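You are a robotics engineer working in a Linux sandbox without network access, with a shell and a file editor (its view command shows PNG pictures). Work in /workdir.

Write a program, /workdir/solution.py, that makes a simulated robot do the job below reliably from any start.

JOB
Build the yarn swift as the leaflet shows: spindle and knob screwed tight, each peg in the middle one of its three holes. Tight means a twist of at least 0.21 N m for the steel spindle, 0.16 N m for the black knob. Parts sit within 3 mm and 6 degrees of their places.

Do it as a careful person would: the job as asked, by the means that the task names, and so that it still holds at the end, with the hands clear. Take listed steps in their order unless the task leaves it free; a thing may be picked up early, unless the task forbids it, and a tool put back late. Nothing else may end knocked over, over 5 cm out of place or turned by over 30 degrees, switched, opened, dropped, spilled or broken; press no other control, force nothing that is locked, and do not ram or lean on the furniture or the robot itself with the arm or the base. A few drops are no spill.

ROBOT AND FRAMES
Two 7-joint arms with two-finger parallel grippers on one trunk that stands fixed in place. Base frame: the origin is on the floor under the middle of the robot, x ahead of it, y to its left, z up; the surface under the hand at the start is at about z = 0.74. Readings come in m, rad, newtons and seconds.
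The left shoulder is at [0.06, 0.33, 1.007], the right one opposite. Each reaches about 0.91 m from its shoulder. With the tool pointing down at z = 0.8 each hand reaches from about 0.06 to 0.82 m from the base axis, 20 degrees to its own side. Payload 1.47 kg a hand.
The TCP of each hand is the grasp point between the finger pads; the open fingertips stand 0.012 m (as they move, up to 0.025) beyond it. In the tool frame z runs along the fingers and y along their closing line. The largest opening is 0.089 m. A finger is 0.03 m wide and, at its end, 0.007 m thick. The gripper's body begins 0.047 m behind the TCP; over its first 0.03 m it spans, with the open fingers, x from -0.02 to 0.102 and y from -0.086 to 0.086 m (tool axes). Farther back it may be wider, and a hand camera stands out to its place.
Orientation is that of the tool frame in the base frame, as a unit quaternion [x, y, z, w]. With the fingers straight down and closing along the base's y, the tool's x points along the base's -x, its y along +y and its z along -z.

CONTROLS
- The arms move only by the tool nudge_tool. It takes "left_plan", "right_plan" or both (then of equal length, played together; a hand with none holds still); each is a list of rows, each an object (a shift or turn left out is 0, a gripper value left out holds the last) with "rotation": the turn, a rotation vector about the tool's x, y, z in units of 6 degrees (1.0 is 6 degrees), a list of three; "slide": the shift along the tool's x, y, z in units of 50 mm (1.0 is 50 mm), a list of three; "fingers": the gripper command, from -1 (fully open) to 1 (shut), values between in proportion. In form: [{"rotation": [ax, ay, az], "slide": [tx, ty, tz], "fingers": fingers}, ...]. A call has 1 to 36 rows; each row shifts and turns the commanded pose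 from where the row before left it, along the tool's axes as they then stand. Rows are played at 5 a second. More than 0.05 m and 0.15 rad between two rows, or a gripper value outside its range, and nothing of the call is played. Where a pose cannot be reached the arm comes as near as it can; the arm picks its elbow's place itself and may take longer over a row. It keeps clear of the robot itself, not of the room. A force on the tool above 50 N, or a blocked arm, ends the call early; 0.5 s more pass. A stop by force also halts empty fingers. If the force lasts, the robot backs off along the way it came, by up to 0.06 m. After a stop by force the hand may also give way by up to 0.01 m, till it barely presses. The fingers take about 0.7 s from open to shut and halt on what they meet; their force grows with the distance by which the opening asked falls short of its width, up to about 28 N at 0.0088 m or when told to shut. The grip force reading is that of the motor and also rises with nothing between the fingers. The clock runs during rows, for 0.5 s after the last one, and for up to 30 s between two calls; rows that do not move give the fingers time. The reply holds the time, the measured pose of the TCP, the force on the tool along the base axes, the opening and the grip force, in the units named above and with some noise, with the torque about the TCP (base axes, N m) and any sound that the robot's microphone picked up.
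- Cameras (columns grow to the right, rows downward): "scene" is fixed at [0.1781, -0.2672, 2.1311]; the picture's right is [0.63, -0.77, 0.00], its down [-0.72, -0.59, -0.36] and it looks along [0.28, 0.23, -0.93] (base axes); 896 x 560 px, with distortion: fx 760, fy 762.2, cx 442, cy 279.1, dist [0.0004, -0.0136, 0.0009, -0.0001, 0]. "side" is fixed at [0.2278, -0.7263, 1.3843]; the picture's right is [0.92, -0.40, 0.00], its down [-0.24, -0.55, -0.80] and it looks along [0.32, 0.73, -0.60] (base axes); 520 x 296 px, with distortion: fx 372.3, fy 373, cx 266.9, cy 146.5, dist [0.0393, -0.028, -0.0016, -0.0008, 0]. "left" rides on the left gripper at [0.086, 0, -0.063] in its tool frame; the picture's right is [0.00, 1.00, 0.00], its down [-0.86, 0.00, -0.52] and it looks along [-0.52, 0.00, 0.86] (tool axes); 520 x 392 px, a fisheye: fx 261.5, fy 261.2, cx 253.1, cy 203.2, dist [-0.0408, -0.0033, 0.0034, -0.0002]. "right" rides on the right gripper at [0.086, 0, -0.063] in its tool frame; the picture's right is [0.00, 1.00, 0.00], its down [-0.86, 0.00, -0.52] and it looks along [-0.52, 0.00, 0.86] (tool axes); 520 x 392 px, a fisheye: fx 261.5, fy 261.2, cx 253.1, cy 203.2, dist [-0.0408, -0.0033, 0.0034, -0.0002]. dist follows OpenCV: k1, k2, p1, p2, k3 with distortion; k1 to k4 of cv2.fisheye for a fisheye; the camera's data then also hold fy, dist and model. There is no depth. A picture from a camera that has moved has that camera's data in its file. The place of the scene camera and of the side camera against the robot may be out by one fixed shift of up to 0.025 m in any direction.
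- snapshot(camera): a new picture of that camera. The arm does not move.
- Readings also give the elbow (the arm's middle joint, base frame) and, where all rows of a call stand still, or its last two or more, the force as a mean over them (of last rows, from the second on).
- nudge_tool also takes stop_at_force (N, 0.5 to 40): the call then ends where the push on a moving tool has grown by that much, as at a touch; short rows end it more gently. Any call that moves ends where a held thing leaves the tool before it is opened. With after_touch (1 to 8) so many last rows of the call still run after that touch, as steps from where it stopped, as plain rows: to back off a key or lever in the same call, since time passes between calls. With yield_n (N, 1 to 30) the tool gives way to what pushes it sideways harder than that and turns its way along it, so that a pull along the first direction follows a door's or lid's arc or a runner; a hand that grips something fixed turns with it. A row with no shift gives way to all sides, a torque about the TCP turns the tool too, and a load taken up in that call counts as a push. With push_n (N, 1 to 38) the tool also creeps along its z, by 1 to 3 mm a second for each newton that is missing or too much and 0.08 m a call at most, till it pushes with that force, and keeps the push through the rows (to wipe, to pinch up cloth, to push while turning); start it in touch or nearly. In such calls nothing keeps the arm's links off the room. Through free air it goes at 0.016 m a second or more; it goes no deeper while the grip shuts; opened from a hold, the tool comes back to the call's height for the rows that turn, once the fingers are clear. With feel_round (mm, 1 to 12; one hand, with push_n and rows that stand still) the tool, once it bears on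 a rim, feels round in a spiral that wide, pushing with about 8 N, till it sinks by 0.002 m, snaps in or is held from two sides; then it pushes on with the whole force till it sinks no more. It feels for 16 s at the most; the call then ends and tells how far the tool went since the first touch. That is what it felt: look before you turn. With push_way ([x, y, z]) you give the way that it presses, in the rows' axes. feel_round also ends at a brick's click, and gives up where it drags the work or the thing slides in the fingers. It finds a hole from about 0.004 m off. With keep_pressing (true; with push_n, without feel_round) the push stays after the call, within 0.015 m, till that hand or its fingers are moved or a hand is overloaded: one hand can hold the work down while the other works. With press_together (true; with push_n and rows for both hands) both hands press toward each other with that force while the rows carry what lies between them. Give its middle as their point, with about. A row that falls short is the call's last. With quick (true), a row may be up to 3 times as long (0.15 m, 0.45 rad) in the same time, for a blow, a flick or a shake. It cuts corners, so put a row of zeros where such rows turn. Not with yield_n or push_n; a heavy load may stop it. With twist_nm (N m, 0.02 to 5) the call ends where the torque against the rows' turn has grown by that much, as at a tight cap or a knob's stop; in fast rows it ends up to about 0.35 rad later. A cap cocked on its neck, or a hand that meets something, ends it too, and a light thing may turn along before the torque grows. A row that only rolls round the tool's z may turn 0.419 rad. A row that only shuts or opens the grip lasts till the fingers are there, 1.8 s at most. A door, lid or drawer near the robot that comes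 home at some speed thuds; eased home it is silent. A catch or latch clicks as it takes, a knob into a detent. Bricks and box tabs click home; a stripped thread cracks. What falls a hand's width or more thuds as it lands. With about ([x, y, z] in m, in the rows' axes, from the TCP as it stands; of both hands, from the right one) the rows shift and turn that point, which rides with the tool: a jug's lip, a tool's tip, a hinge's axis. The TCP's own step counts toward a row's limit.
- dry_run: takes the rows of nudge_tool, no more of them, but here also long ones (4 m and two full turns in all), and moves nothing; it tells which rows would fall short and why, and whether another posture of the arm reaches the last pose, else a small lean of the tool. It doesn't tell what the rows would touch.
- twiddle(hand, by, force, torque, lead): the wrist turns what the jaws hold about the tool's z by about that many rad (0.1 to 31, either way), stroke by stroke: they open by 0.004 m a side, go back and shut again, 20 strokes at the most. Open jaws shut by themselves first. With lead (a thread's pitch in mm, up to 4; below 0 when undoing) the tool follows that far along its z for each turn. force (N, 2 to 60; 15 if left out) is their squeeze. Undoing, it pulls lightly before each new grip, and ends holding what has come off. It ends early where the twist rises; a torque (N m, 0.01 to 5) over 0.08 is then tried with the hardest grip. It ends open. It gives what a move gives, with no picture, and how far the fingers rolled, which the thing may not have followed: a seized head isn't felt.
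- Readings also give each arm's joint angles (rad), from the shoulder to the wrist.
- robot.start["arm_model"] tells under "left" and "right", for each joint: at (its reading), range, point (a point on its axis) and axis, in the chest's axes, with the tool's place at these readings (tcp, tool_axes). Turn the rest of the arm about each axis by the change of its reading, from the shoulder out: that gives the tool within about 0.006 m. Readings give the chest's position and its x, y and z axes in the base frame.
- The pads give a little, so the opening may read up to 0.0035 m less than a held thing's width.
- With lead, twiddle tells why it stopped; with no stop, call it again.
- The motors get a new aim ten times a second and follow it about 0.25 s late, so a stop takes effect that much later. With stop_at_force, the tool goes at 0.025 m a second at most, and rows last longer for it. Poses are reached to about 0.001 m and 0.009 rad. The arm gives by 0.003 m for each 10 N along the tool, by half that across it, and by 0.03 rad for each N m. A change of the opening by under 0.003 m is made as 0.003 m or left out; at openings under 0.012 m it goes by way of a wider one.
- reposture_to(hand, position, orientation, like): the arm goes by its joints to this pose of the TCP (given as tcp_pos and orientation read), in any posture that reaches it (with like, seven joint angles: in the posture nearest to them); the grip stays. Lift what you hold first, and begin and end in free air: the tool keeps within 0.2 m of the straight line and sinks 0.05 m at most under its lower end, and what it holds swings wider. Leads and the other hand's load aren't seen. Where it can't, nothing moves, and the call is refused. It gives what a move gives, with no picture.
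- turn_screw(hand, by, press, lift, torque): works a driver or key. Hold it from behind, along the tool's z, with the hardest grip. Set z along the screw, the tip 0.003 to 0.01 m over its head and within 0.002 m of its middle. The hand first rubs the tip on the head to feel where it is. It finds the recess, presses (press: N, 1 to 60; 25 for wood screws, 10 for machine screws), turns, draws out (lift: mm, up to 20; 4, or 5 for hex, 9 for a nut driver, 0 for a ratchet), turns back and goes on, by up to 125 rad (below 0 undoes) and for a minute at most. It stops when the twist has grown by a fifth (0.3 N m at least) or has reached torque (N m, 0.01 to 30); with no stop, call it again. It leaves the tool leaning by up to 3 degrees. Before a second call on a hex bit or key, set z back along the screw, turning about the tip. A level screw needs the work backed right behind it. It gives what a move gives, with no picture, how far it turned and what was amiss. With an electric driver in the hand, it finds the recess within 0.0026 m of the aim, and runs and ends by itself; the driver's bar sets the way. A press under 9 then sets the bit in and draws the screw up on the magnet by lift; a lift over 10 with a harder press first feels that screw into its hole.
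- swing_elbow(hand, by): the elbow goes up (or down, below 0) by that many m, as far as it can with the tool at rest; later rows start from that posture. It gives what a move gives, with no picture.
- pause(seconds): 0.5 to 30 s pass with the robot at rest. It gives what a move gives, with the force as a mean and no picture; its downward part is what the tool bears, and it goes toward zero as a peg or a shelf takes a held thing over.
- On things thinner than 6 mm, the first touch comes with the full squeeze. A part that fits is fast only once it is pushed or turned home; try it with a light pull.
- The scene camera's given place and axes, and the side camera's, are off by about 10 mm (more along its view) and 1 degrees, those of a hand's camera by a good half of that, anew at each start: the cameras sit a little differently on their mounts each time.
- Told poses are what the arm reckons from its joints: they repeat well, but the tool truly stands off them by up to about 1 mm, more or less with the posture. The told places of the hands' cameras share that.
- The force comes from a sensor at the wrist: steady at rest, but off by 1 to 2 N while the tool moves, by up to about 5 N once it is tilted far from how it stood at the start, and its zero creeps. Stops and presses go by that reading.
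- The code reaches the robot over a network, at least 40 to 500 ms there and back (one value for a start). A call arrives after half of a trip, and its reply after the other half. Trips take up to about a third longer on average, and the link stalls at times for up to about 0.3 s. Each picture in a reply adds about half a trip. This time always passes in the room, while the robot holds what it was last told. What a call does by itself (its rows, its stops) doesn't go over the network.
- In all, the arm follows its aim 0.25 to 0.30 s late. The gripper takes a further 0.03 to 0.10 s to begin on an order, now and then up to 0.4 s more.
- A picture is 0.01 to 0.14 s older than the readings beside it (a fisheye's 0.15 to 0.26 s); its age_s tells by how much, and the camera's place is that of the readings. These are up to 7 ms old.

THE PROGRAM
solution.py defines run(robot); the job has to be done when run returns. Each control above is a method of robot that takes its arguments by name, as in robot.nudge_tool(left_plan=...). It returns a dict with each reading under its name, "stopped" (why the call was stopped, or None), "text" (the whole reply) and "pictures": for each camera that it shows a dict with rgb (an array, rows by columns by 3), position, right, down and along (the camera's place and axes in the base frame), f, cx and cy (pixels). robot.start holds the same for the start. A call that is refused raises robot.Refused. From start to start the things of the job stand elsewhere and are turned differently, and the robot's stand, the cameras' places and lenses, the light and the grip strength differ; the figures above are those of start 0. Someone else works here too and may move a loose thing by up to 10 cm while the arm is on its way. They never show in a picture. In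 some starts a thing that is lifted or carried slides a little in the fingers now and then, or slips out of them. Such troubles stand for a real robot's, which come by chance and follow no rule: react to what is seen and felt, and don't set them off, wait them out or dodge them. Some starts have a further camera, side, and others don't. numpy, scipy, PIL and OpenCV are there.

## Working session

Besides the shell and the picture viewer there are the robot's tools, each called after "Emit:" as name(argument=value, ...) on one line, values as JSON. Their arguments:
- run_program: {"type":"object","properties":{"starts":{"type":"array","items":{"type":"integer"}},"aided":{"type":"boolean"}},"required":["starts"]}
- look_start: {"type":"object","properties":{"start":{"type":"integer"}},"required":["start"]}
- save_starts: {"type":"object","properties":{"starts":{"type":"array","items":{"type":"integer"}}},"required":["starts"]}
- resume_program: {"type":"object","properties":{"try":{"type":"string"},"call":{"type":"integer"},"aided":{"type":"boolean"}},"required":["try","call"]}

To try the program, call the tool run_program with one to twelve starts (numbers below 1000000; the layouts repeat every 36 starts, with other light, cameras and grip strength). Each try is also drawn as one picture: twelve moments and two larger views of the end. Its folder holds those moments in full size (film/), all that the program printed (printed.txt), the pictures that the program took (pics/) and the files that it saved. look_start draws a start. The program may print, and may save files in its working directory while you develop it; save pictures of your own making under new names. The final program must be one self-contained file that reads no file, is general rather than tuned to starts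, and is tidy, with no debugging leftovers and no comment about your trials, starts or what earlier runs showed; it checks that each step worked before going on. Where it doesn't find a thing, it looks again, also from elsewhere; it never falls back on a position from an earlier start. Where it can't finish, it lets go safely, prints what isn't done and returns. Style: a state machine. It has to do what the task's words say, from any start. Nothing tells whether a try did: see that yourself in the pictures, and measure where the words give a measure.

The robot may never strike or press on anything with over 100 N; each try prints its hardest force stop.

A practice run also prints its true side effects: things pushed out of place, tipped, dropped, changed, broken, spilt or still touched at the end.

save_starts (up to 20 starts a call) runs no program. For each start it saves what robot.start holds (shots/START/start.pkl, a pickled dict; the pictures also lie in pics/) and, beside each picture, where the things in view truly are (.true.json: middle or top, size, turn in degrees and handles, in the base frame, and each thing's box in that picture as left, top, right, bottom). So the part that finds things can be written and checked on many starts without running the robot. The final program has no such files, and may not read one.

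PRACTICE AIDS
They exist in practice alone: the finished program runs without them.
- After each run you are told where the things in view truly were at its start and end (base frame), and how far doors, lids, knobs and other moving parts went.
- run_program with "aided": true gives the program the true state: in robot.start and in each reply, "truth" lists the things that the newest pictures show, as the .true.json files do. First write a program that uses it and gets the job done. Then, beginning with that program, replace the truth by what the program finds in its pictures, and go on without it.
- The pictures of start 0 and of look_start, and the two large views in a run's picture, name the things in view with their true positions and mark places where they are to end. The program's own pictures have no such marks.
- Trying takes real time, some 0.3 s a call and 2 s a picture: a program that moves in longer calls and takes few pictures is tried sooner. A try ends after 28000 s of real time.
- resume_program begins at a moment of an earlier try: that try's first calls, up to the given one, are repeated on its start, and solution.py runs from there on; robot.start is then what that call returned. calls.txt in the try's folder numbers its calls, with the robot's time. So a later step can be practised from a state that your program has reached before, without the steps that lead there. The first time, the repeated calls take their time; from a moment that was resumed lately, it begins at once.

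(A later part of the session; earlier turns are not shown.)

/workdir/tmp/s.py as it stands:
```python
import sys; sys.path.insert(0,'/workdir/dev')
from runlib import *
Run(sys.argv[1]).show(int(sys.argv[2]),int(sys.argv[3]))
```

```bash
cd /workdir; cat src/f_skills.py
```

```text
# ---------------------------------------------------------------------------------------------
# Skills
# ---------------------------------------------------------------------------------------------

# Camera places, headings and tilts for the left hand; the right hand's are their mirror images.
SURVEY = (((0.68, 0.30, 1.11), 180, -22), ((0.55, 0.14, 1.07), -90, -15),
          ((0.55, 0.06, 1.07), 90, -15), ((0.50, 0.22, 1.05), 25, -10))
PARK = np.array([0.38, 0.44, 1.03])
TOUCH, HEAVIEST = 3.0, 3.2
PEG_PUSH = 9.0
SAG = 0.5 * MM
PECKS = np.array([(-0.3, 0), (-1.2, 0), (0.8, 0), (-0.3, 1), (-0.3, -1), (-2.1, 0), (1.7, 0),
                  (-1.2, 1), (-1.2, -1), (0.8, 1), (0.8, -1)]) * 1.2 * MM
PALM = 47 * MM
STROKE_END = 150 * DEG
TIGHTENING_STROKE = 0.8
SNUG, AMPLE_TWIST, HARDEST_TWIST = 0.13, 0.235, 0.36
GIVE = 0.3 * MM
PRESSES = ((12, 0.6 * MM), (22, 0.6 * MM), (32, 2.5 * MM), (38, 0.0))
ROTOR = ("beech arm", "walnut arm", "peg 1", "peg 2", "peg 3", "peg 4")


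@dataclass
class Load:
    """A part in a hand. The body's pose is in the tool frame; hanging: the upward force read as it hangs free."""
    body: Body
    grip: Grip
    hanging: float = 0.0


class Hands:
    """Moves, looks, grips and releases, and keeps the scene up to date."""

    def __init__(self, robot):
        self.rig, self.scene = Rig(robot), Scene()
        self.loads, self.anchors, self.parked = {}, {}, set()
        self.openings = dict.fromkeys(HANDS, WIDEST)
        self.attempt, self.failures = None, Counter()
        self.unladen = 0.0

    def carried(self):
        return {hand: load.body.at(self.rig.pose(hand) @ load.body.pose) for hand, load in self.loads.items()}

    def planner(self, hand=None, targets=(), extra=()):
        """A planner for one hand, which minds the other, or for either. targets: loose parts or step names."""
        bodies = self.scene.bodies(but=targets) + list(extra)
        if hand and OTHER[hand] not in self.parked:
            bodies += [self.rig.gripper(OTHER[hand])] + [body for owner, body in self.carried().items() if owner != hand]
        built = self.scene.swift.bodies() if self.scene.swift else {}
        targets = [built.get(target, target) for target in targets if target in built or isinstance(target, Body)]
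        return Planner(self.rig.arms, np.vstack([self.scene.clutter] + [body.skin() for body in bodies]), targets, self.failures)

    def outline_points(self, hand, opening=0.0):
        points = gripper(max(self.rig.opening(hand), opening)).skin
        return np.vstack([points, self.loads[hand].body.skin()]) if hand in self.loads else points

    def travel(self, hand, goal, opening=None, rest=0):
        """Goes over everything to the goal, and sets the fingers on the way."""
        rig, start = self.rig, self.rig.pose(hand)
        low = hand in self.loads and not self.scene.missing(list(self.carried().values()))
        floor = TABLE + (0.04 if low else 0.12) * (norm((goal - start)[:2, 3]) > 0.06)
        rows = rig.rows(hand, self.planner(hand).route(hand, start, goal, self.outline_points(hand, opening or 0.0), floor))
        if opening is not None:
            rows.insert(len(rows) // 2, {**STILL, **fingers_row(opening)})
            self.openings[hand] = opening
        self.parked.discard(hand)
        rig.play(hand, rows + [STILL] * rest)
        if not rig.is_at(hand, goal, 6 * MM, 3 * DEG):
            note("travel fell short", hand, (goal - rig.pose(hand))[:3, 3] * 1000, rig.readings[f"{hand}_joint angles"])  #DEV
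            here, there = (rig.arms[hand].drawn_in(moved(tool, max(PARK[2] - tool[2, 3], 0) * UP))
                           for tool in (rig.pose(hand), goal))
            rig.move(hand, here)
            rig.reposture(hand, self.parking(hand))
            rig.reposture(hand, there)
            rig.move(hand, goal, rest=3)
            if not rig.is_at(hand, goal, 6 * MM, 3 * DEG):
                raise Mishap(f"the {hand} hand did not get to its goal")

    def parking(self, hand):
        return self.rig.arms[hand].upright(PARK * [1, SIDE[hand], 1])

    def park(self, hand):
        if hand not in self.parked:
            self.travel(hand, self.parking(hand))
            if self.rig.has_drifted(hand):
                self.rig.reposture(hand, self.parking(hand))
            self.parked.add(hand)

    def survey(self):
        """Views of the whole table from both hands, which start and end empty and parked."""
        rig, views = self.rig, []
        for hand in HANDS:
            rig.set_fingers(hand, WIDEST)
            self.parked.discard(hand)
            for place, heading, tilt in SURVEY:
                tool = pointing_down(SIDE[hand] * heading * DEG, tilt * DEG)
                rig.reposture(hand, moved(tool, np.array(place) * [1, SIDE[hand], 1] - apply(tool, rig.mounts[hand][:3, 3])))
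                rig.call("pause", seconds=0.5)
                views.append(rig.look(hand))
            rig.reposture(hand, self.parking(hand))
            self.parked.add(hand)
        return views

    def look_at(self, place, count):
        """Views of a place from different sides. A hand with a load looks past it, so as not to carry it far."""
        views, hands, opening = [], list(self.loads) or HANDS, None if self.loads else WIDEST
        for _ in range(count):
            headings = [attitude_of(view.tool)[0] for view in views]
            hand, tool = self.planner().viewpoint(place, hands, self.outline_points(hands[0], opening or 0.0), headings)
            self.park(OTHER[hand])
            self.travel(hand, tool, opening, rest=3)
            views.append(self.rig.look(hand, self.carried().values()))
        return views

    def sight_part(self, body, view):
        """Refits a loose part, or the block that it stands in, and gives the part's pose."""
        scene = self.scene
        seen = scene.fixtures["block"] if body in scene.socketed else body
        match = fit(seen, [view], scene.bodies(), LYING, reaches=(5, 4, 3, 3) if seen.kind == "spindle" else (8, 5, 3, 3))
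        truth_note(self.rig, match.body)  #DEV
        note("sight", seen.kind, (match.body.place - seen.place) * 1000, match.share, match.count)  #DEV
        if not match:
            scene.remove(seen)
            raise Mishap(f"the {seen.kind} is not where it was")
        scene.move(seen, match.body.pose)
        return body.pose

    def sight_swift(self, views):
        swift = self.scene.swift
        before = swift.centre  #DEV
        swift.lost = not swift.locate(views, self.scene.around_swift() + list(self.carried().values()))
        note("swift", (swift.centre - before) * 1000, np.degrees(list(swift.yaws.values())))  #DEV
        if swift.lost:
            raise Mishap("the swift is not where it was")

    def fit_slid(self, hand, views):
        """The best fit of the part in the hand, from wherever it may have slid or tipped between the pads."""
        tool, load = views[0].grippers[HANDS.index(hand)].pose, self.loads[hand].body
        down = unit(tool[2, 1] * tool[:3, 1] - UP)
        axes = np.c_[np.cross(tool[:3, 1], down), tool[:3, 1], down]
        spread = (0.3, 0.2, 4, 0.2, 3, 0.2) if len(views) == 1 else (4, 0.5, 4, 0.5, 4, 0.5)
        guesses = [load.at(moved(tool @ turn(y=tip * DEG), drop * MM * down) @ load.pose)
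                   for drop in (0, 4, 8, 13, 18) for tip in ((0, -6, 6, -14, 14) if load.shape.radius > 0.03 else (0,))]
        return max((fit(guess, views, self.scene.bodies(), spread, axes, (6, 4, 3, 3)) for guess in guesses),
                   key=lambda slid: slid.merit - 0.5 * norm(rotation_between(tool @ load.pose, slid.body.pose)))

    def sight_load(self, hand, views, may_have_slid=True):
        """Refits the part in the hand to a view from that hand, or to one from each. Gives the match."""
        tool, load = views[0].grippers[HANDS.index(hand)].pose, self.loads[hand].body
        spread = (0.8, 0.2, 0.1, 0.2, 0.4, 0.2) if len(views) == 1 else (1, 0.4, 1, 0.4, 1.5, 0.4)
        match = fit(load.at(tool @ load.pose), views, self.scene.bodies(), spread, tool[:3, :3], (5, 4, 3, 3))
        if may_have_slid and match.share < 0.9:
            slid = self.fit_slid(hand, views)
            note("slid?", match.share, match.count, match.shown, slid.share, slid.count, slid.shown)  #DEV
            if slid and slid.share > match.share + 1.2 / np.sqrt(slid.shown):
                match = slid
        held = load.at(tool @ load.pose)  #DEV
        truth_note(self.rig, match.body)  #DEV
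        note("load", len(views), (match.body.middle - held.middle) @ tool[:3, :3] * 1000, np.degrees(rotation_between(held.pose, match.body.pose)), match.share, match.count)  #DEV
        if match:
            load.pose = inverse(tool) @ match.body.pose
        return match

    def shut(self, hand, width):
        self.rig.set_fingers(hand, 0.0)
        note("grip", self.rig.opening(hand) * 1000, self.rig.readings[f"{hand}_grip_force"], self.rig.force(hand))  #DEV
        self.check_grip(hand, width)

    def check_grip(self, hand, width):
        if not -4.5 * MM < self.rig.opening(hand) - width < 3.2 * MM:
            raise Mishap("the fingers did not close on the part")

    def reach(self, stance, part_pose, sight):
        """Looks from above and goes down around a part. sight(view) gives the part's pose; so does this."""
        rig, hand, tool = self.rig, stance.hand, stance.tool(part_pose)
        self.attempt = hand, stance.grip
        hover = max(HOVER, self.planner(hand).bare.rise(apply(tool, gripper(stance.opening).skin)) + 0.016)
        self.travel(hand, rig.arms[hand].drawn_in(moved(tool, hover * UP)), stance.opening, rest=3)
        self.unladen, part_pose = rig.force(hand)[2], sight(rig.look(hand))
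        tool = stance.tool(part_pose)
        above = rig.arms[hand].drawn_in(moved(tool, hover * UP))
        if rig.play(hand, rig.rows(hand, [above] + straight(above, tool, 5 * MM)) + [STILL] * 2, stop_at_force=4):
            raise Mishap("the hand touched something on its way down")
        if not rig.is_at(hand, tool, 0.8 * MM, 1 * DEG):
            rig.move(hand, tool, rest=2)
        if not rig.is_at(hand, tool, 3 * MM, 3 * DEG):
            raise Mishap(f"the {hand} hand did not get down to the part")
        return part_pose

    def release(self, hand, opening=None, way=0.06 * UP):
        """Opens, unless told otherwise as wide as the hand came, and draws back."""
        rig = self.rig
        self.loads.pop(hand, None)
        self.anchors.pop(hand, None)
        path = straight(rig.pose(hand), moved(rig.pose(hand), way), 0.015)
        rig.play(hand, [fingers_row(opening or self.openings[hand])] + rig.rows(hand, path) + [STILL] * 3)

    def back_off(self, hand):
        """Rises clear of the work. Only a part that comes along freely stays in the hand."""
        rig = self.rig
        if hand in self.loads and rig.opening(hand) > self.loads[hand].grip.width - 4.5 * MM:
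            rise = self.planner(hand).bare.rise(apply(rig.pose(hand), self.outline_points(hand)), 2)
            if not rig.move(hand, moved(rig.pose(hand), max(rise + 0.01, 0.0) * UP), 4 * MM, stop_at_force=6):
                return
        self.release(hand)

    def take_up(self, stance, body, part_pose):
        """Notes a part as held; the fingers have centred it."""
        x, _, z = (inverse(self.rig.pose(stance.hand)) @ stance.tool(part_pose))[:3, 3]
        self.loads[stance.hand] = Load(body.at(shift(x, 0, z) @ inverse(stance.grip.tool)), stance.grip)

    def pick(self, body, stance):
        """Lifts a loose part. If more hangs on it than any part weighs, it is set back."""
        rig, hand = self.rig, stance.hand
        self.park(OTHER[hand])
        part_pose = self.reach(stance, body.pose, lambda view: self.sight_part(body, view))
        self.scene.remove(body)
        self.shut(hand, stance.grip.width)
        self.take_up(stance, body, part_pose)
        down = rig.pose(hand)
        rig.move(hand, moved(down, 0.03 * UP), 0.008)
        note("weight", self.unladen - rig.force(hand)[2])  #DEV
        if self.unladen - rig.force(hand)[2] > HEAVIEST:
            rig.move(hand, down, 0.004)
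            self.release(hand)
            raise Mishap(f"the {body.kind} does not come free")

    def hand_over(self, transfer):
        rig, giver, receiver = self.rig, transfer.take.hand, transfer.receiver
        self.travel(giver, transfer.meeting @ inverse(self.loads[giver].body.pose))
        self.travel(receiver.hand, receiver.tool(transfer.meeting) @ shift(z=-STANDOFF), receiver.opening, rest=3)
        self.sight_load(giver, [rig.look(hand) for hand in HANDS])
        held = self.carried()[giver]
        tool = receiver.tool(held.pose)
        standoff = tool @ shift(z=-STANDOFF)
        path = straight(rig.pose(receiver.hand), standoff, 5 * MM) + straight(standoff, tool, 5 * MM)
        try:
            if rig.play(receiver.hand, rig.rows(receiver.hand, path) + [STILL] * 2, stop_at_force=4):
                raise Mishap("the hand touched the part that it was to take over")
            rig.move_exactly(receiver.hand, tool)
            self.shut(receiver.hand, receiver.grip.width)
        except Mishap:
            self.release(receiver.hand, way=(standoff - rig.pose(receiver.hand))[:3, 3])
            raise
        self.take_up(receiver, held, held.pose)
        self.release(giver, self.loads[giver].grip.width + 0.016, -STANDOFF * rig.pose(giver)[:3, 2])
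        self.sight_load(receiver.hand, [rig.look(hand) for hand in HANDS])
        self.park(giver)

    def steady(self):
        """Takes a hand that holds the swift back to its pose; it gives way at each touch of the other."""
        for hand, anchor in self.anchors.items():
            if not self.rig.is_at(hand, anchor, 0.7 * MM, 1 * DEG):
                self.rig.move(hand, anchor, 2 * MM, rest=1)

    def lower(self, hand, goal, rim=0.0, force=TOUCH):
        """Sinks until the load bears, slowly past a rim so high over the goal. Gives how high it stops."""
        self.steady()
        heights = [(self.rig.pose(hand) - goal)[2, 3]]
        while heights[-1] > -(4 + 0.65 * force) * MM:
            near = min(abs(heights[-1] - rim), abs(heights[-1])) < 8 * MM
            heights.append(heights[-1] - (1.5 if near else 5) * MM)
        self.rig.play(hand, self.rig.rows(hand, [moved(goal, height * UP) for height in heights]), stop_at_force=force)
        return (self.rig.pose(hand) - goal)[2, 3]

    def put_down(self, stance, part_pose):
        """Sets the load on the table; gives it as it lies there."""
        hand, goal = stance.hand, part_pose @ stance.variant
        load = self.loads[hand]
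        self.travel(hand, moved(goal @ inverse(load.body.pose), 0.045 * UP), rest=3)
        self.sight_load(hand, [self.rig.look(hand)])
        tool = goal @ inverse(load.body.pose)
        self.rig.move(hand, moved(tool, 0.04 * UP))
        gap = self.lower(hand, tool)
        note("put", gap * 1000)  #DEV
        if not -5.5 * MM < gap < 9 * MM:
            self.scene.avoid(load.body.at(goal))
            raise Mishap(f"the {load.body.kind} does not come to rest on the table there")
        self.release(hand, stance.opening)
        return load.body.at(part_pose @ stance.variant)

    def aim(self, step, view):
        """The step's seat, by the part that takes it as this view shows it."""
        self.sight_swift([view])
        swift, others = self.scene.swift, self.scene.bodies(but=[step.on]) + list(self.carried().values())
        base = swift.bodies()[step.on]
        match = fit(base, [view], others, (0.8, 0.8, 0, 0, 0, 0.5 if step.on in BARS else 0), reaches=(3, 3, 3))
        truth_note(self.rig, match.body)  #DEV
        note("aim", step.on, (match.body.place - base.place) * 1000, match.share, match.count)  #DEV
        return (match.body.pose @ inverse(base.pose) if match else np.eye(4)) @ swift.seat(step)

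    def line_up(self, hand, step, variant):
        """Looks at the load and at what takes it. Gives the view and the load's pose at home."""
        rig, load = self.rig, self.loads[hand]
        aside = shift(y=0.04 if step.kind in ARMS else 0.0)
        lookout = self.scene.swift.seat(step) @ variant @ aside @ inverse(load.body.pose)
        self.travel(hand, moved(lookout, (step.entry - step.home + 0.025) * UP), rest=3)
        load.hanging, view = rig.force(hand)[2], rig.look(hand)
        if self.sight_load(hand, [view]).refuted:
            raise Mishap(f"the {step.kind} is askew in the fingers")
        return view, self.aim(step, view) @ variant

    def peck(self, hand, goal, rim, aside, afresh):
        """Sinks the load toward its goal from just over a rim. Gives how high it stops."""
        rig, tool = self.rig, goal @ inverse(self.loads[hand].body.pose)
        tool = moved(tool, tool[:3, :2] @ aside * [1, 1, 0])
        if afresh:
            rig.move(hand, moved(tool, (rim + 18 * MM) * UP))
            rig.move_exactly(hand, moved(tool, (rim + 7 * MM) * UP))
        else:
            rig.move(hand, moved(rig.pose(hand), ((tool - rig.pose(hand))[2, 3] + rim + 4 * MM) * UP))
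        gap = self.lower(hand, tool, rim)
        note("gap", gap * 1000, rig.force(hand))  #DEV
        if gap < -5 * MM:
            raise Mishap("it meets nothing at its place")
        return gap

    def gauge(self, hand, view, early):
        """Corrects the load by a touch on a rim that came so much too early. Gives the correction."""
        if not 1.5 * MM < abs(early) < 9 * MM:
            return 0.0
        load = self.loads[hand].body
        load.pose = moved(load.pose, -early * view.tool[2, :3])
        note("gauge", early * 1000)  #DEV
        self.sight_load(hand, [view], may_have_slid=False)
        return early

    def let_in(self, hand, step, variant):
        """Lowers the load into or over what takes it; where it meets a rim, it tries again a little aside."""
        view, seat = self.line_up(hand, step, variant)
        goal, rim = moved(seat, step.drive * UP), step.entry - step.home - step.drive
        slack = 9 * MM if step.kind in ("spacer", "ring", "beech arm") else 3.5 * MM
        gap = self.peck(hand, goal, rim, PECKS[0], True)
        if gap < slack:
            return
        correction = self.gauge(hand, view, gap + SAG - rim)
        gap -= correction
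        for k, aside in enumerate(PECKS[0 if correction else 1:]):
            gap = self.peck(hand, goal, gap, aside, correction and k == 0)
            if gap < slack:
                return
        raise Mishap("it does not go home")

    def is_held_back(self, hand):
        """Whether the load resists a short lift."""
        self.rig.move(hand, moved(self.rig.pose(hand), 4 * MM * UP))
        note("lift", self.rig.force(hand)[2] - self.loads[hand].hanging)  #DEV
        return self.rig.force(hand)[2] < self.loads[hand].hanging - 1.7

    def stand_peg(self, hand, step, variant):
        """Feels the arm beside the hole, finds the hole by light touches and pushes the peg in so far that it stands."""
        view, seat = self.line_up(hand, step, variant)
        face = self.peck(hand, moved(seat, 11 * MM * self.scene.swift.seat(step)[:3, 0]), step.drive, PECKS[0], True)
        face -= self.gauge(hand, view, face + SAG - step.drive)
        for k, aside in enumerate(PECKS):
            gap = self.peck(hand, seat, face, aside, k == 0)
            home = moved(self.rig.pose(hand), -gap * UP)
            if gap < face - 1.4 * MM or self.is_held_back(hand):
                gap = self.lower(hand, home, gap, PEG_PUSH)
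                note("push", gap * 1000, self.rig.force(hand))  #DEV
                if gap < face - 3.5 * MM:
                    return
        raise Mishap("it does not find its hole")

    def press(self, hand, seat):
        """Takes a peg that stands in its hole by the neck and pushes it home with the palm. Gives the gap that is left.

        The other hand bears down on the arm's far end in step, so that the arm stays level.
        """
        rig, arm, holder = self.rig, self.rig.arms[hand], OTHER[hand]
        home = arm.upright(seat[:3, 3] + (2 * SHAPES["peg"].middle[2] - PALM) * UP, arm.twist(rig.pose(hand)))

        def feel(expected):
            over = moved(home, (expected + 8 * MM) * UP)
            rig.play(hand, [fingers_row(0.026)] + rig.rows(hand, straight(rig.pose(hand), over, 5 * MM)))
            return self.lower(hand, home, expected)

        gap = feel(0.012)
        note("touch", gap * 1000)  #DEV
        for force, good in PRESSES:
            rig.set_fingers(hand, 0.0)
            rig.shift_both({hand: home[:3, 3] - force * GIVE * UP, holder: self.anchors[holder][:3, 3] - 0.6 * force * GIVE * UP},
                           1.5 * MM, stop_at_force=40)
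            note("press", force, (rig.pose(hand) - home)[:3, 3] * 1000, (rig.pose(holder) - self.anchors[holder])[2, 3] * 1000, rig.force(hand), rig.force(holder))  #DEV
            pressed = (rig.pose(hand) - home)[2, 3] + 1.3 * MM
            gap = min(feel(pressed), pressed)
            note("touch", gap * 1000)  #DEV
            if gap < good:
                break
        return gap

    def has_caught(self, hand, load, height):
        """Whether the knob has sunk onto its thread since the hand was at that height, or else holds against a light pull."""
        rig, now = self.rig, self.rig.pose(hand)
        if now[2, 3] < height - 1.5 * MM:
            return True
        caught = (rig.move(hand, moved(now, 8 * MM * UP), 0.7 * MM, rest=2, stop_at_force=1.8)
                  or rig.force(hand)[2] < load.hanging - 1.0)
        note("pull", caught, (rig.pose(hand) - now)[2, 3] * 1000, rig.force(hand)[2] - load.hanging)  #DEV
        if caught:
            rig.move(hand, moved(now, 1 * MM * UP), 1.5 * MM)
        return caught

    def screw_in(self, hand, step):
        """Runs the load down its thread, stroke by stroke, until it bears."""
        rig, arm, swift = self.rig, self.rig.arms[hand], self.scene.swift
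        held, load, gap = self.carried()[hand], self.loads.pop(hand), swift.fitted[step]
        start, height = held.pose @ load.grip.tool, rig.pose(hand)[2, 3]
        needed, turned = gap / PITCH * 2 * np.pi + 1.0, arm.twist(start) + STROKE_END
        self.turn_about(hand, held.place, -turned, ROW_TURN, push_n=3, twist_nm=SNUG)
        note("stroke", turned, (rig.pose(hand) - start)[:3, 3] * 1000, rig.force(hand))  #DEV
        if step.kind == "knob" and not self.has_caught(hand, load, height):
            self.loads[hand] = load
            del swift.fitted[step]
            raise Mishap("its thread has not caught")
        while True:
            swift.add(step, max(1 - turned / needed, 0) * gap)
            # The arm gives while it grips, so the way back is reckoned once the fingers are open.
            rig.set_fingers(hand, load.grip.width + 0.026)
            regrip = arm.upright(start[:3, 3] + (swift.fitted[step] - gap) * UP, arm.twist(rig.pose(hand)))
            rig.play(hand, rig.rows(hand, straight(rig.pose(hand), regrip, 5 * MM))
                     + rig.roll_rows(arm.twist(regrip) - STROKE_END) + [STILL, fingers_row(0.0)])
            self.check_grip(hand, load.grip.width)
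            angle = min(arm.twist(rig.pose(hand)) + STROKE_END, max(needed - turned, 0.5))
            seated = rig.play(hand, rig.roll_rows(angle), push_n=3, twist_nm=SNUG)
            turned += angle
            note("stroke", turned, (rig.pose(hand) - start)[:3, 3] * 1000, rig.force(hand), rig.readings[f"{hand}_moment"][2], seated)  #DEV
            if seated or turned > needed - 0.5:
                swift.add(step)
                return

    def reach_swift(self, stance, name):
        """Goes down around a fitted part, and gives its pose."""
        def sight(view):
            self.sight_swift([view])
            return self.scene.swift.bodies()[name].pose

        return self.reach(stance, self.scene.swift.bodies()[name].pose, sight)

    def hold_swift(self, stance, name):
        self.reach_swift(stance, name)
        self.shut(stance.hand, stance.grip.width)
        self.anchors[stance.hand] = self.rig.pose(stance.hand)

    def tighten(self, stance, step):
        """Turns a screw on, stroke by stroke, until two strokes end with a twist to spare. Gives the lesser of the best two."""
        rig, hand, twists = self.rig, stance.hand, [0.0, 0.0]
        self.reach_swift(stance, step.name)
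        centre, start = self.scene.swift.centre, rig.pose(hand)
        zero = rig.torque(hand, centre)
        for _ in range(16):
            self.shut(hand, stance.grip.width)
            if self.turn_about(hand, centre, -TIGHTENING_STROKE, 0.04, twist_nm=HARDEST_TWIST):
                twists.append(0.8 * HARDEST_TWIST)
            else:
                twists.append(rig.torque(hand, centre) - zero)
            note("torque", twists[-1], zero, np.degrees(norm(rotation_between(start, rig.pose(hand)))), yaw_note(rig, hand))  #DEV
            if sorted(twists)[-2] > AMPLE_TWIST:
                break
            rig.play(hand, [fingers_row(stance.opening)] + rig.rows(hand, straight(rig.pose(hand), start, 5 * MM)) + [STILL])
        self.release(hand)
        return sorted(twists)[-2]

    def turn_about(self, hand, centre, angle, step, **options):
        """Turns the tool about the upright line through centre, at the height of the TCP."""
        tool, count = self.rig.pose(hand), int(abs(angle) / step) + 1
        about = apply(inverse(tool), np.r_[centre[:2], tool[2, 3]])
        rows = [{"rotation": (UP @ tool[:3, :3] * angle / count / (6 * DEG)).tolist()}] * count
        return self.rig.play(hand, rows, about=about.tolist(), **options)
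```

```bash
cd /workdir; cat src/g_machine.py
```

```text
# ---------------------------------------------------------------------------------------------
# The state machine
# ---------------------------------------------------------------------------------------------

class State(Enum):
    SURVEY = auto()
    NEXT_STEP = auto()
    CLEAR_WAY = auto()
    TURN_ARMS = auto()
    FETCH = auto()
    HAND_OVER = auto()
    MOUNT = auto()
    SCREW = auto()
    PRESS = auto()
    CHECK = auto()
    TIGHTEN = auto()
    INSPECT = auto()
    RECOVER = auto()
    SEARCH = auto()
    SET_DOWN = auto()
    GIVE_UP = auto()
    DONE = auto()


PEG_STATION = 115 * DEG
PEG_SLACK = 3.5 * MM
MOST_MISHAPS, MOST_OVERLOADS, MOST_STATES, MOST_TIGHTENINGS = 12, 2, 100, 4
# A fit or a plan that is left without data counts as a mishap too.
SETBACKS = (Mishap, ValueError, LookupError)


class Builder(Hands):
    """Each state is the method of its name, which gives the next state."""

    def __init__(self, robot):
        super().__init__(robot)
        self.step = STEPS[0]
        self.transfer = self.fitter = None
        self.turning = 0.0
        self.mishaps, self.states, self.tightenings = Counter(), Counter(), Counter()
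        self.interrupted = State.SURVEY
        self.trouble_spot = None

    def run(self, state=State.SURVEY):
        while state is not State.DONE:
            self.states[self.step] += 1
            if self.states[self.step] > MOST_STATES:
                state = State.GIVE_UP
            mark(self, state)  #DEV
            try:
                state = getattr(self, f"on_{state.name.lower()}")()
            except SETBACKS as mishap:
                print(f"{self.step.name}: {mishap}")
                note("MISHAP", mishap)  #DEV
                self.mishaps[self.step] += 1
                self.failures[self.attempt] += 1
                if state not in (State.RECOVER, State.SEARCH):
                    self.interrupted, self.trouble_spot = state, self.spot_of(mishap)
                hopeless = self.mishaps[self.step] > MOST_MISHAPS or self.rig.overloads > MOST_OVERLOADS
                state = State.GIVE_UP if hopeless else State.RECOVER

    def on_survey(self):
        rig, self.scene = self.rig, Scene()
        for hand in HANDS:
            rig.reposture(hand, self.parking(hand))
        views, bars = self.survey(), []
        for kind in BARS:
            bars += [part(kind, guess) for guess in candidates(kind, np.eye(4), views, bars, WHOLE_TABLE, TABLE, 1)]
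        rig.mounts = calibrate(views, bars, rig.mounts)
        self.scene.loose = [body for body in bars if judge(body, views, bars)]
        if not self.find_all(views):
            return State.GIVE_UP
        self.scene.lay_out(views)
        return State.NEXT_STEP

    def further_views(self):
        """Yields further views with the place they are of: the block, the whole table, then its parts from close by."""
        scene = self.scene
        if self.loads:
            self.on_set_down()
        if "block" in scene.fixtures and {"peg", "spindle"} & set(scene.missing([])):
            place = scene.fixtures["block"].middle + 0.04 * UP
            yield self.look_at(place, 2), place
        self.park_both()
        yield self.survey(), self.trouble_spot
        for x, y in itertools.product((0.62, 0.4), (-0.25, 0.0, 0.25)):
            place = np.array([x, y, TABLE + 0.04])
            yield self.look_at(place, 2), place

    def find_all(self, views):
        """Takes stock, and looks from elsewhere as long as something is missing. True if the step can go on."""
        for more, place in itertools.chain([([], self.trouble_spot)], self.further_views()):
            views += more
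            missing = self.scene.take_stock(views, list(self.carried().values()), place)
            note("missing", missing)  #DEV
            if not missing:
                return True
        print("Not found: " + ", ".join(missing))
        at_hand = self.step.kind not in missing or any(body.kind == self.step.kind for body in self.scene.loose)
        return at_hand and not {"swift", "block"} & set(missing)

    def peg_hand(self):
        return "left" if self.scene.fixtures["block"].place[1] > self.scene.swift.centre[1] else "right"

    def peg_turn(self, step):
        """How far the arms must turn, clockwise where it is far, to bring a peg's hole to its station."""
        swift = self.scene.swift
        angle = SIDE[self.peg_hand()] * PEG_STATION - bearing(swift.seat(step)[:3, 3] - swift.centre)
        return wrap(angle + 135 * DEG) - 135 * DEG

    def arms_offset(self):
        """How far the arms must turn to stand to the feet as in the leaflet."""
        yaws = self.scene.swift.yaws
        return wrap(yaws["beech foot"] + STEP["beech arm"].angle - yaws["beech arm"] + 60 * DEG, np.pi) - 60 * DEG

    def on_next_step(self):
        scene, swift = self.scene, self.scene.swift
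        screws = swift.screws()
        if not swift.tight.issuperset(screws) and self.tightenings[screws[-1]] < MOST_TIGHTENINGS:
            self.step = screws[-1]
            if swift.fitted[self.step] > PITCH:
                return State.SCREW
            self.turning = wrap(self.arms_offset(), np.pi / 2) if self.step.kind == "knob" else 0.0
            return State.TURN_ARMS if abs(self.turning) > 6 * DEG else State.TIGHTEN
        for step, gap in swift.fitted.items():
            if step.kind == "peg" and gap > PEG_SLACK and self.mishaps[step] < 4:
                self.step, self.turning = step, self.peg_turn(step)
                return State.TURN_ARMS if abs(self.turning) > 20 * DEG else State.PRESS
        pending = swift.pending()
        if not pending:
            self.turning = self.arms_offset()
            return State.TURN_ARMS if abs(self.turning) > 3 * DEG else State.INSPECT
        if any(map(scene.adopt, pending if pending[0].kind == "peg" else pending[:1])):
            return State.NEXT_STEP
        self.step = pending[0]
        if self.step.kind == "peg":
            self.step = max(pending, key=self.peg_turn)
            self.turning = self.peg_turn(self.step)
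            if abs(self.turning) > 20 * DEG:
                return State.TURN_ARMS
        return State.CLEAR_WAY if scene.in_the_way(swift, self.step) else State.FETCH

    def free_spots(self, planner, body, for_both):
        """Yields poses on free spots for each of the part's attitudes, the usual one first."""
        room = FEET_ROOM if body.kind in ("spacer", "spindle", "beech arm", "walnut foot") else ARMS_ROOM
        for attitude in ATTITUDES[body.kind]:
            yield planner.free_spots(body, attitude, self.scene.area, self.scene.swift.centre, room + 0.012, for_both)

    def plan_aside(self, body, for_both=False):
        """A transfer that lays the part on a free spot, as near as can be to its usual attitude."""
        planner, grips = self.planner(targets=[body]), GRIPS[body.kind] + LEANING_GRIPS.get(body.kind, [])
        transfers = (planner.carry(body, grips, np.eye(4), spots) for spots in self.free_spots(planner, body, for_both))
        return next(filter(None, transfers), None)

    def lay_aside(self, body, transfer):
        self.pick(body, transfer.take)
        self.scene.loose.append(self.put_down(transfer.give, np.eye(4)))

    def on_clear_way(self):
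        for body in sorted(self.scene.in_the_way(self.scene.swift, self.step), key=lambda body: body.shape.radius):
            if transfer := self.plan_aside(body):
                note("aside", body.kind, transfer.take.hand, transfer.cost, transfer.give.variant[:2, 3])  #DEV
                self.lay_aside(body, transfer)
                return State.NEXT_STEP
        raise Mishap("the parts in the way cannot be moved")

    def mounting(self):
        """The pose at which the step's part is let go or begins to turn, and what the hand must be able to do there."""
        step = self.step
        options = {"rise": step.entry - step.home + 0.03}
        if step.torque:
            options["sequel"] = lambda tool: [tool @ turn(z=angle) for angle in np.arange(0.5, 4.1, 0.5)]
        return moved(self.scene.swift.seat(step), step.drive * UP * bool(step.torque)), options

    def plan_fetch(self, body):
        planner, (seat, options) = self.planner(targets=[body]), self.mounting()
        grips = [grip for grip in GRIPS[body.kind] if grip.mounts]
        hands = [self.peg_hand()] if body.kind == "peg" else HANDS
        return (planner.carry(body, grips, seat, symmetries(body.kind), hands, **options)
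                or planner.hand_over(body, grips, seat, symmetries(body.kind), hands, **options))

    def on_fetch(self):
        """Takes up the step's part. Where no grip suits, it is laid out anew, or else a neighbour of it."""
        bodies = self.scene.parts_for(self.step)
        if not bodies:
            raise Mishap(f"the {self.step.kind} is missing")
        for body in bodies + self.scene.neighbours(bodies[0]):
            if transfer := body in bodies and self.plan_fetch(body):
                note("plan", transfer.take.hand, transfer.give.hand, transfer.take.cost, transfer.take.grip.cost, transfer.give.cost, transfer.take.opening * 1000)  #DEV
                self.transfer = transfer
                self.pick(body, transfer.take)
                return State.HAND_OVER if transfer.receiver else State.MOUNT
            if transfer := self.plan_aside(body, for_both=True):
                note("regrasp", body.kind, transfer.take.hand, transfer.cost, transfer.take.grip.cost, transfer.give.variant[:2, 3])  #DEV
                self.lay_aside(body, transfer)
                return State.NEXT_STEP
        raise Mishap(f"there is no way to grip the {self.step.kind}", bodies[0].middle)

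    def on_hand_over(self):
        self.hand_over(self.transfer)
        return State.MOUNT

    def on_mount(self):
        step, swift, (hand,) = self.step, self.scene.swift, self.loads
        self.fitter, (seat, options) = hand, self.mounting()
        give = self.planner(hand).stance(hand, self.loads[hand].grip, seat, symmetries(step.kind), False, **options)
        if give is None:
            raise Mishap("the hand cannot take it to its place")
        if step is STEPS[0]:
            self.put_down(give, seat)
            swift.add(step)
        elif step.kind == "peg":
            self.hold_arm(OTHER[hand])
            self.stand_peg(hand, step, give.variant)
            del self.loads[hand]
            swift.add(step, step.drive)
            return State.PRESS
        else:
            self.let_in(hand, step, give.variant)
            swift.add(step, step.drive)
            if step.torque:
                return State.SCREW
            self.release(hand, give.opening)
        return State.CHECK

    def on_screw(self):
        step, swift = self.step, self.scene.swift
        if not self.loads:
            stance = self.planner(targets=[step.name]).hold(
                HANDS, GRIPS[step.kind][:1], swift.bodies()[step.name].pose, symmetries(step.kind), **self.mounting()[1])
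            if stance is None:
                raise Mishap(f"there is no way to reach the {step.kind}")
            self.park(OTHER[stance.hand])
            part_pose = self.reach_swift(stance, step.name)
            self.shut(stance.hand, stance.grip.width)
            self.take_up(stance, swift.bodies()[step.name], part_pose)
        (self.fitter, load), = self.loads.items()
        self.screw_in(self.fitter, step)
        self.release(self.fitter, load.grip.width + 0.022)
        return State.CHECK

    def on_press(self):
        step, swift = self.step, self.scene.swift
        hand = self.fitter = self.peg_hand()
        if not self.anchors:
            self.park(hand)
            self.hold_arm(OTHER[hand])
            peg = swift.bodies()[step.name].pose
            stance = self.planner(hand, [step.name]).hold([hand], GRIPS["peg"][:1], peg, symmetries("peg"))
            if stance is None:
                raise Mishap("there is no way to reach the peg")
            self.reach_swift(stance, step.name)
        swift.add(step, self.press(hand, swift.seat(step)))
        self.release(hand, 0.04, 0.09 * UP)
        self.release(OTHER[hand])
        if swift.fitted[step] > PEG_SLACK:
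            raise Mishap("it does not go home")
        return State.CHECK

    def hold_arm(self, hand):
        """Grips the far end of the arm that takes the peg, so that it cannot tip."""
        swift, step = self.scene.swift, self.step
        arm = swift.bodies()[step.on].pose
        stance = self.planner(hand, ROTOR).hold([hand], ARM_HOLDS, arm, [turn(z=step.angle + np.pi)])
        if stance is None:
            raise Mishap("there is no way to hold the arm")
        self.hold_swift(stance, step.on)

    def on_check(self):
        view = self.rig.look(self.fitter)
        self.sight_swift([view])
        self.confirm(self.step, [view])
        self.failures.clear()
        return State.NEXT_STEP

    def confirm(self, step, views):
        """Makes sure that a fitted part is at its place."""
        swift = self.scene.swift
        body = swift.bodies()[step.name]
        match = fit(body, views, self.scene.bodies(but=[step.name]), (0.7, 0.7, 3, 0, 0, 0), reaches=(5, 4, 3, 3))
        truth_note(self.rig, body)  #DEV
        note("check", step.name, (match.body.place - body.place) * 1000, match.share, match.count, match.shown)  #DEV
        if match.refuted or (match and step.kind in BARS and (match.body.place - body.place)[2] > 5 * MM):
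            del swift.fitted[step]
            raise Mishap(f"the {step.name} is not at its place")

    def plan_tightening(self):
        """A stance that holds a foot, the foot's name, and a stance of the other hand that turns the screw.

        For the knob the walnut foot is preferred: against it the spindle draws up further.
        """
        step, swift, arms, holds, best = self.step, self.scene.swift, self.rig.arms, [], (np.inf,)
        bodies, grips = swift.bodies(), COLLAR_HOLDS if step.kind == "spindle" else GRIPS["knob"][:1]
        for name in FEET:
            planner, reluctance = self.planner(targets=[name]), 2.5 * (step.kind == "knob" and name == "beech foot")
            holds += [(holder, name) for hand, grip, end in itertools.product(HANDS, FOOT_HOLDS, symmetries(name))
                      if (holder := planner.stance(hand, grip, bodies[name].pose, [end], penalty=lambda tool: reluctance))]
        for holder, name in sorted(holds, key=lambda hold: hold[0].cost):
            if holder.cost + 2.0 > best[0]:
                break
            holding = Body("gripper", gripper(holder.opening), holder.tool(bodies[name].pose))
            beside = cKDTree(arms[holder.hand].span(holding.pose))
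            hand = OTHER[holder.hand]
            worker = self.planner(targets=[step.name], extra=[holding]).hold(
                [hand], grips, bodies[step.name].pose, symmetries(step.kind),
                sequel=lambda tool: arc(tool, swift.centre, -TIGHTENING_STROKE, 0.27),
                penalty=lambda tool: 30 * max(0.28 - beside.query(arms[hand].span(tool))[0].min(), 0))
            if worker and holder.cost + worker.cost < best[0]:
                best = holder.cost + worker.cost, holder, name, worker
        if len(best) == 1:
            raise Mishap("there is no way to hold the feet")
        note("tighten plan", best[0], len(holds))  #DEV
        return best[1:]

    def on_tighten(self):
        """Tightens the step's screw. The knob's twist passes through the spindle and so counts for both."""
        swift, (holder, foot, worker) = self.scene.swift, self.plan_tightening()
        self.park(worker.hand)
        self.hold_swift(holder, foot)
        twist = self.tighten(worker, self.step)
        swift.locate([self.rig.look(worker.hand)], self.scene.around_swift())
        self.park(worker.hand)
        self.release(holder.hand)
        self.tightenings[self.step] += 1
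        if twist < SNUG:
            raise Mishap("the twist does not rise")
        print(f"{self.step.name}: turned home with {twist:.2f} N m")
        swift.add(self.step)
        swift.tight.update(screw for screw in swift.screws() if twist >= screw.torque)
        return State.NEXT_STEP

    def on_turn_arms(self):
        swift, planner = self.scene.swift, self.planner(targets=ROTOR)
        bodies = swift.bodies()
        for angle in self.turning * np.array([1, 0.5, 0.25]):
            stances = {name: planner.hold(HANDS, ARM_HOLDS, bodies[name].pose, symmetries(name),
                                          sequel=lambda tool: arc(tool, swift.centre, angle, 0.15)) for name in ARMS}
            if name := min(filter(stances.get, stances), key=lambda name: stances[name].cost, default=None):
                break
        else:
            raise Mishap("there is no way to turn the arms")
        stance = stances[name]
        note("turn", name, stance.hand, stance.cost, np.degrees(angle))  #DEV
        self.park(OTHER[stance.hand])
        yaw = swift.yaws[name]
        self.hold_swift(stance, name)
        angle += yaw - swift.yaws[name]
        self.turn_about(stance.hand, swift.centre, angle, 0.08)
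        note("turned", self.rig.force(stance.hand))  #DEV
        swift.spin(ARMS, angle)
        self.release(stance.hand)
        self.sight_swift([self.rig.look(stance.hand)])
        return State.NEXT_STEP

    def on_inspect(self):
        views = self.look_at(self.scene.swift.centre + 0.1 * UP, 2)
        self.sight_swift(views)
        for step in STEPS[-5:]:
            self.confirm(step, views)
        self.park_both()
        self.report()
        return State.DONE

    def park_both(self, but=()):
        for hand in sorted(set(HANDS) - set(but), key=lambda hand: -self.rig.pose(hand)[2, 3]):
            self.park(hand)

    def free_hands(self):
        """Lifts a load out of the work, then lets go of whatever else is held."""
        for hand in sorted(set(HANDS) - self.parked, key=lambda hand: hand not in self.loads):
            self.back_off(hand)

    def spot_of(self, mishap):
        busy = list(self.loads) or set(HANDS) - self.parked or HANDS
        place = getattr(mishap, "place", None)
        x, y, _ = np.mean([self.rig.pose(hand)[:3, 3] for hand in busy], 0) if place is None else place
        return np.array([x, y, TABLE + 0.04])

    def on_recover(self):
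        self.free_hands()
        self.park_both(but=self.loads)
        return State.SURVEY if self.interrupted is State.SURVEY else State.SEARCH

    def on_search(self):
        swift, views = self.scene.swift, self.look_at(self.trouble_spot, 2 if self.loads else 3)
        if not self.find_all(views):
            return State.GIVE_UP
        if self.step in swift.fitted and self.interrupted in (State.MOUNT, State.SCREW, State.PRESS, State.CHECK):
            self.confirm(self.step, nearest(views, swift.bodies()[self.step.name].middle, 3))
        if not self.loads:
            if not swift.fitted:
                self.scene.swift = self.scene.choose_site()
            return State.NEXT_STEP
        if self.interrupted not in (State.HAND_OVER, State.MOUNT, State.SCREW) or self.mishaps[self.step] % 3 == 0:
            return State.SET_DOWN
        return State.HAND_OVER if self.interrupted is State.HAND_OVER else State.MOUNT

    def on_set_down(self):
        """Lays the load on a free spot: as it usually lies if the hand can, else as it is held."""
        (hand, load), = self.loads.items()
        body, planner = self.carried()[hand], self.planner(hand)
        grip = Grip(inverse(load.body.pose), load.grip.width, 0.0, False)
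        as_held = planner.free_spots(body, pose(body.pose[:3, :3]), self.scene.area, self.scene.swift.centre, ARMS_ROOM, True)
        for spots in itertools.chain(self.free_spots(planner, body, True), [as_held]):
            if stance := planner.stance(hand, grip, np.eye(4), spots, False):
                self.scene.loose.append(self.put_down(stance, np.eye(4)))
                return State.NEXT_STEP
        raise Mishap(f"there is no room to lay the {body.kind} down")

    def let_go(self):
        """Lowers whatever is still held straight down until it bears, and releases it."""
        for hand, body in self.carried().items():
            self.lower(hand, moved(self.rig.pose(hand), (TABLE - body.skin()[:, 2].min()) * UP))
            self.release(hand)

    def on_give_up(self):
        for action in (self.free_hands, lambda: self.loads and self.on_set_down(), self.let_go, self.park_both):
            try:
                action()
            except SETBACKS as mishap:
                print(f"while letting go: {mishap}")
        self.report()
        return State.DONE

    def report(self):
        swift = self.scene.swift or Swift(None, 0.0)
        undone = [f"{step.name} not fitted" for step in swift.pending()]
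        undone += [f"{step.name} not tight" for step in swift.screws() if step not in swift.tight]
        undone += [f"{step.name} not home" for step, gap in swift.fitted.items() if gap > PEG_SLACK]
        undone += ["the finished swift not found again"] * swift.lost
        print("Not done: " + "; ".join(undone) if undone else "The swift is built.")


def run(robot):
    Builder(robot).run()
```

```bash
cd /workdir; python3 tmp/s.py 060_start133 245 275; echo; grep -h -E "pull|gap" runs/060_start1*/notes.txt | grep -B1 pull; grep -h -E "slid\?" runs/0{33,36,43,45,60}_start*/notes.txt | wc -l
```

```text
245 nudge r 3 {} t506.2 [ 519.3 -101.5  886.6] F [0.5, -0.5, -0.7] M [0.07, 0.06, 0.01] w25.9 
246 nudge r 20 {'stop_at_force': 3.0} t510.5 [ 520.  -101.   860.2] F [0.4, -0.5, 0.1] M [0.06, 0.01, 0.01] w25.9 stopped in row 18 (right hand): the force on the tool changed by as much as was asked; the commanded pose now lies on the row's line, as far along as the tool got
247 nudge r 8 {} t512.9 [ 519.2 -101.1  920.2] F [0.5, -0.4, -0.4] M [0.06, 0.07, 0.01] w49.0 
248 snap right
249 nudge r 15 {} t517.1 [ 737.4 -274.8  824.7] F [0.5, -0.5, -0.5] M [0.07, 0.07, 0.01] w60.1 
250 snap right
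251 nudge r 15 {'stop_at_force': 4} t520.9 [ 742.4 -275.6  770.6] F [0.6, -0.3, -0.4] M [0.04, 0.09, 0.01] w60.1 
252 nudge r 1 {} t522.0 [ 742.4 -275.5  770.7] F [0.6, -0.3, -0.3] M [0.05, 0.09, 0.01] w29.5 
253 nudge r 4 {} t523.4 [ 742.3 -275.8  800.7] F [0.2, -0.1, -0.6] M [0.01, 0.02, 0.01] w29.5 
254 nudge r 23 {} t528.7 [ 520.5 -100.1  907.9] F [0.4, -0.4, -0.8] M [0.07, 0.05, 0.0] w29.5 
255 snap right
256 nudge r 1 {} t529.9 [ 521.2 -101.3  901.9] F [0.3, -0.2, -0.6] M [0.02, 0.05, 0.01] w29.5 
257 nudge r 3 {} t531.1 [ 521.1 -101.5  890.6] F [0.5, -0.2, -0.1] M [0.02, 0.07, 0.01] w29.5 
258 nudge r 3 {} t532.3 [ 522.  -100.8  890.7] F [0.3, -0.4, -0.4] M [0.04, 0.04, 0.01] w29.5 
259 nudge r 3 {} t533.5 [ 522.  -100.7  890.7] F [0.3, -0.2, -0.5] M [0.02, 0.04, 0.0] w29.5 
260 nudge r 11 {'stop_at_force': 3.0} t535.6 [ 520.9 -101.6  884.6] F [0.5, -0.2, -0.3] M [0.01, 0.08, 0.02] w29.5 stopped in row 8 (right hand): the force on the tool changed by as much as was asked; the commanded pose now lies on the row's line, as far along as the tool got
261 nudge r 33 {'push_n': 3, 'twist_nm': 0.13} t542.8 [ 521.1 -102.1  884.2] F [0.3, -1.7, 3.7] M [-0.01, 0.1, 0.01] w29.5 
262 nudge r 14 {'stop_at_force': 1.8} t543.9 [ 521.  -101.9  884.2] F [0.1, -0.4, 0.0] M [0.03, 0.07, 0.01] w29.5 stopped in row 3 (right hand): the force on the tool changed by as much as was asked; the commanded pose now lies on the row's line, as far along as the tool got
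263 nudge r 1 {} t544.6 [ 521.3 -101.4  885.6] F [0.6, -0.2, -0.5] M [0.02, 0.08, 0.0] w29.5 
264 nudge r 1 {} t545.8 [ 521.3 -101.3  885.6] F [0.5, -0.3, -0.3] M [0.04, 0.07, 0.0] w56.2 
265 nudge r 16 {} t550.3 [ 520.7 -101.3  883.2] F [0.7, 0.0, -0.7] M [-0.01, 0.09, 0.01] w0.0 
266 nudge r 9 {} t553.1 [ 520.2 -100.2  943.5] F [0.5, -0.1, -0.7] M [0.01, 0.07, 0.01] w60.1 
267 nudge r 29 {} t559.5 [ 380.5 -441.9 1030.2] F [0.7, -0.1, -0.6] M [0.02, 0.1, 0.0] w60.1 
268 repos r 0 {} t561.3 [ 380.2 -440.  1030.2] F [0.9, -0.5, -0.6] M [0.05, 0.13, 0.01] w60.1 
269 nudge r 17 {} t565.7 [ 551.  -101.5  920.1] F [0.4, -0.3, -0.4] M [0.04, 0.06, 0.01] w88.9 
270 snap right
271 nudge r 19 {} t570.4 [515.1 -72.  919.8] F [0.2, -0.2, -0.4] M [0.03, 0.03, 0.01] w88.9 
272 snap right
273 nudge r 19 {} t574.9 [ 381.  -440.7 1031. ] F [0.4, -0.4, -0.7] M [0.06, 0.05, 0.01] w88.9 
274 nudge l 28 {} t582.0 [ 515.1 -130.9  920.6] F [-0.3, 0.2, -0.6] M [-0.02, -0.06, 0.02] w88.9 
275 snap left

   260 gap 2.86 [0.50 -0.20 -0.30]
   262 pull True 0.00 0.80
   309 gap -1.30 [0.40 0.10 0.0]
   311 pull True 0.00 0.90
235
```

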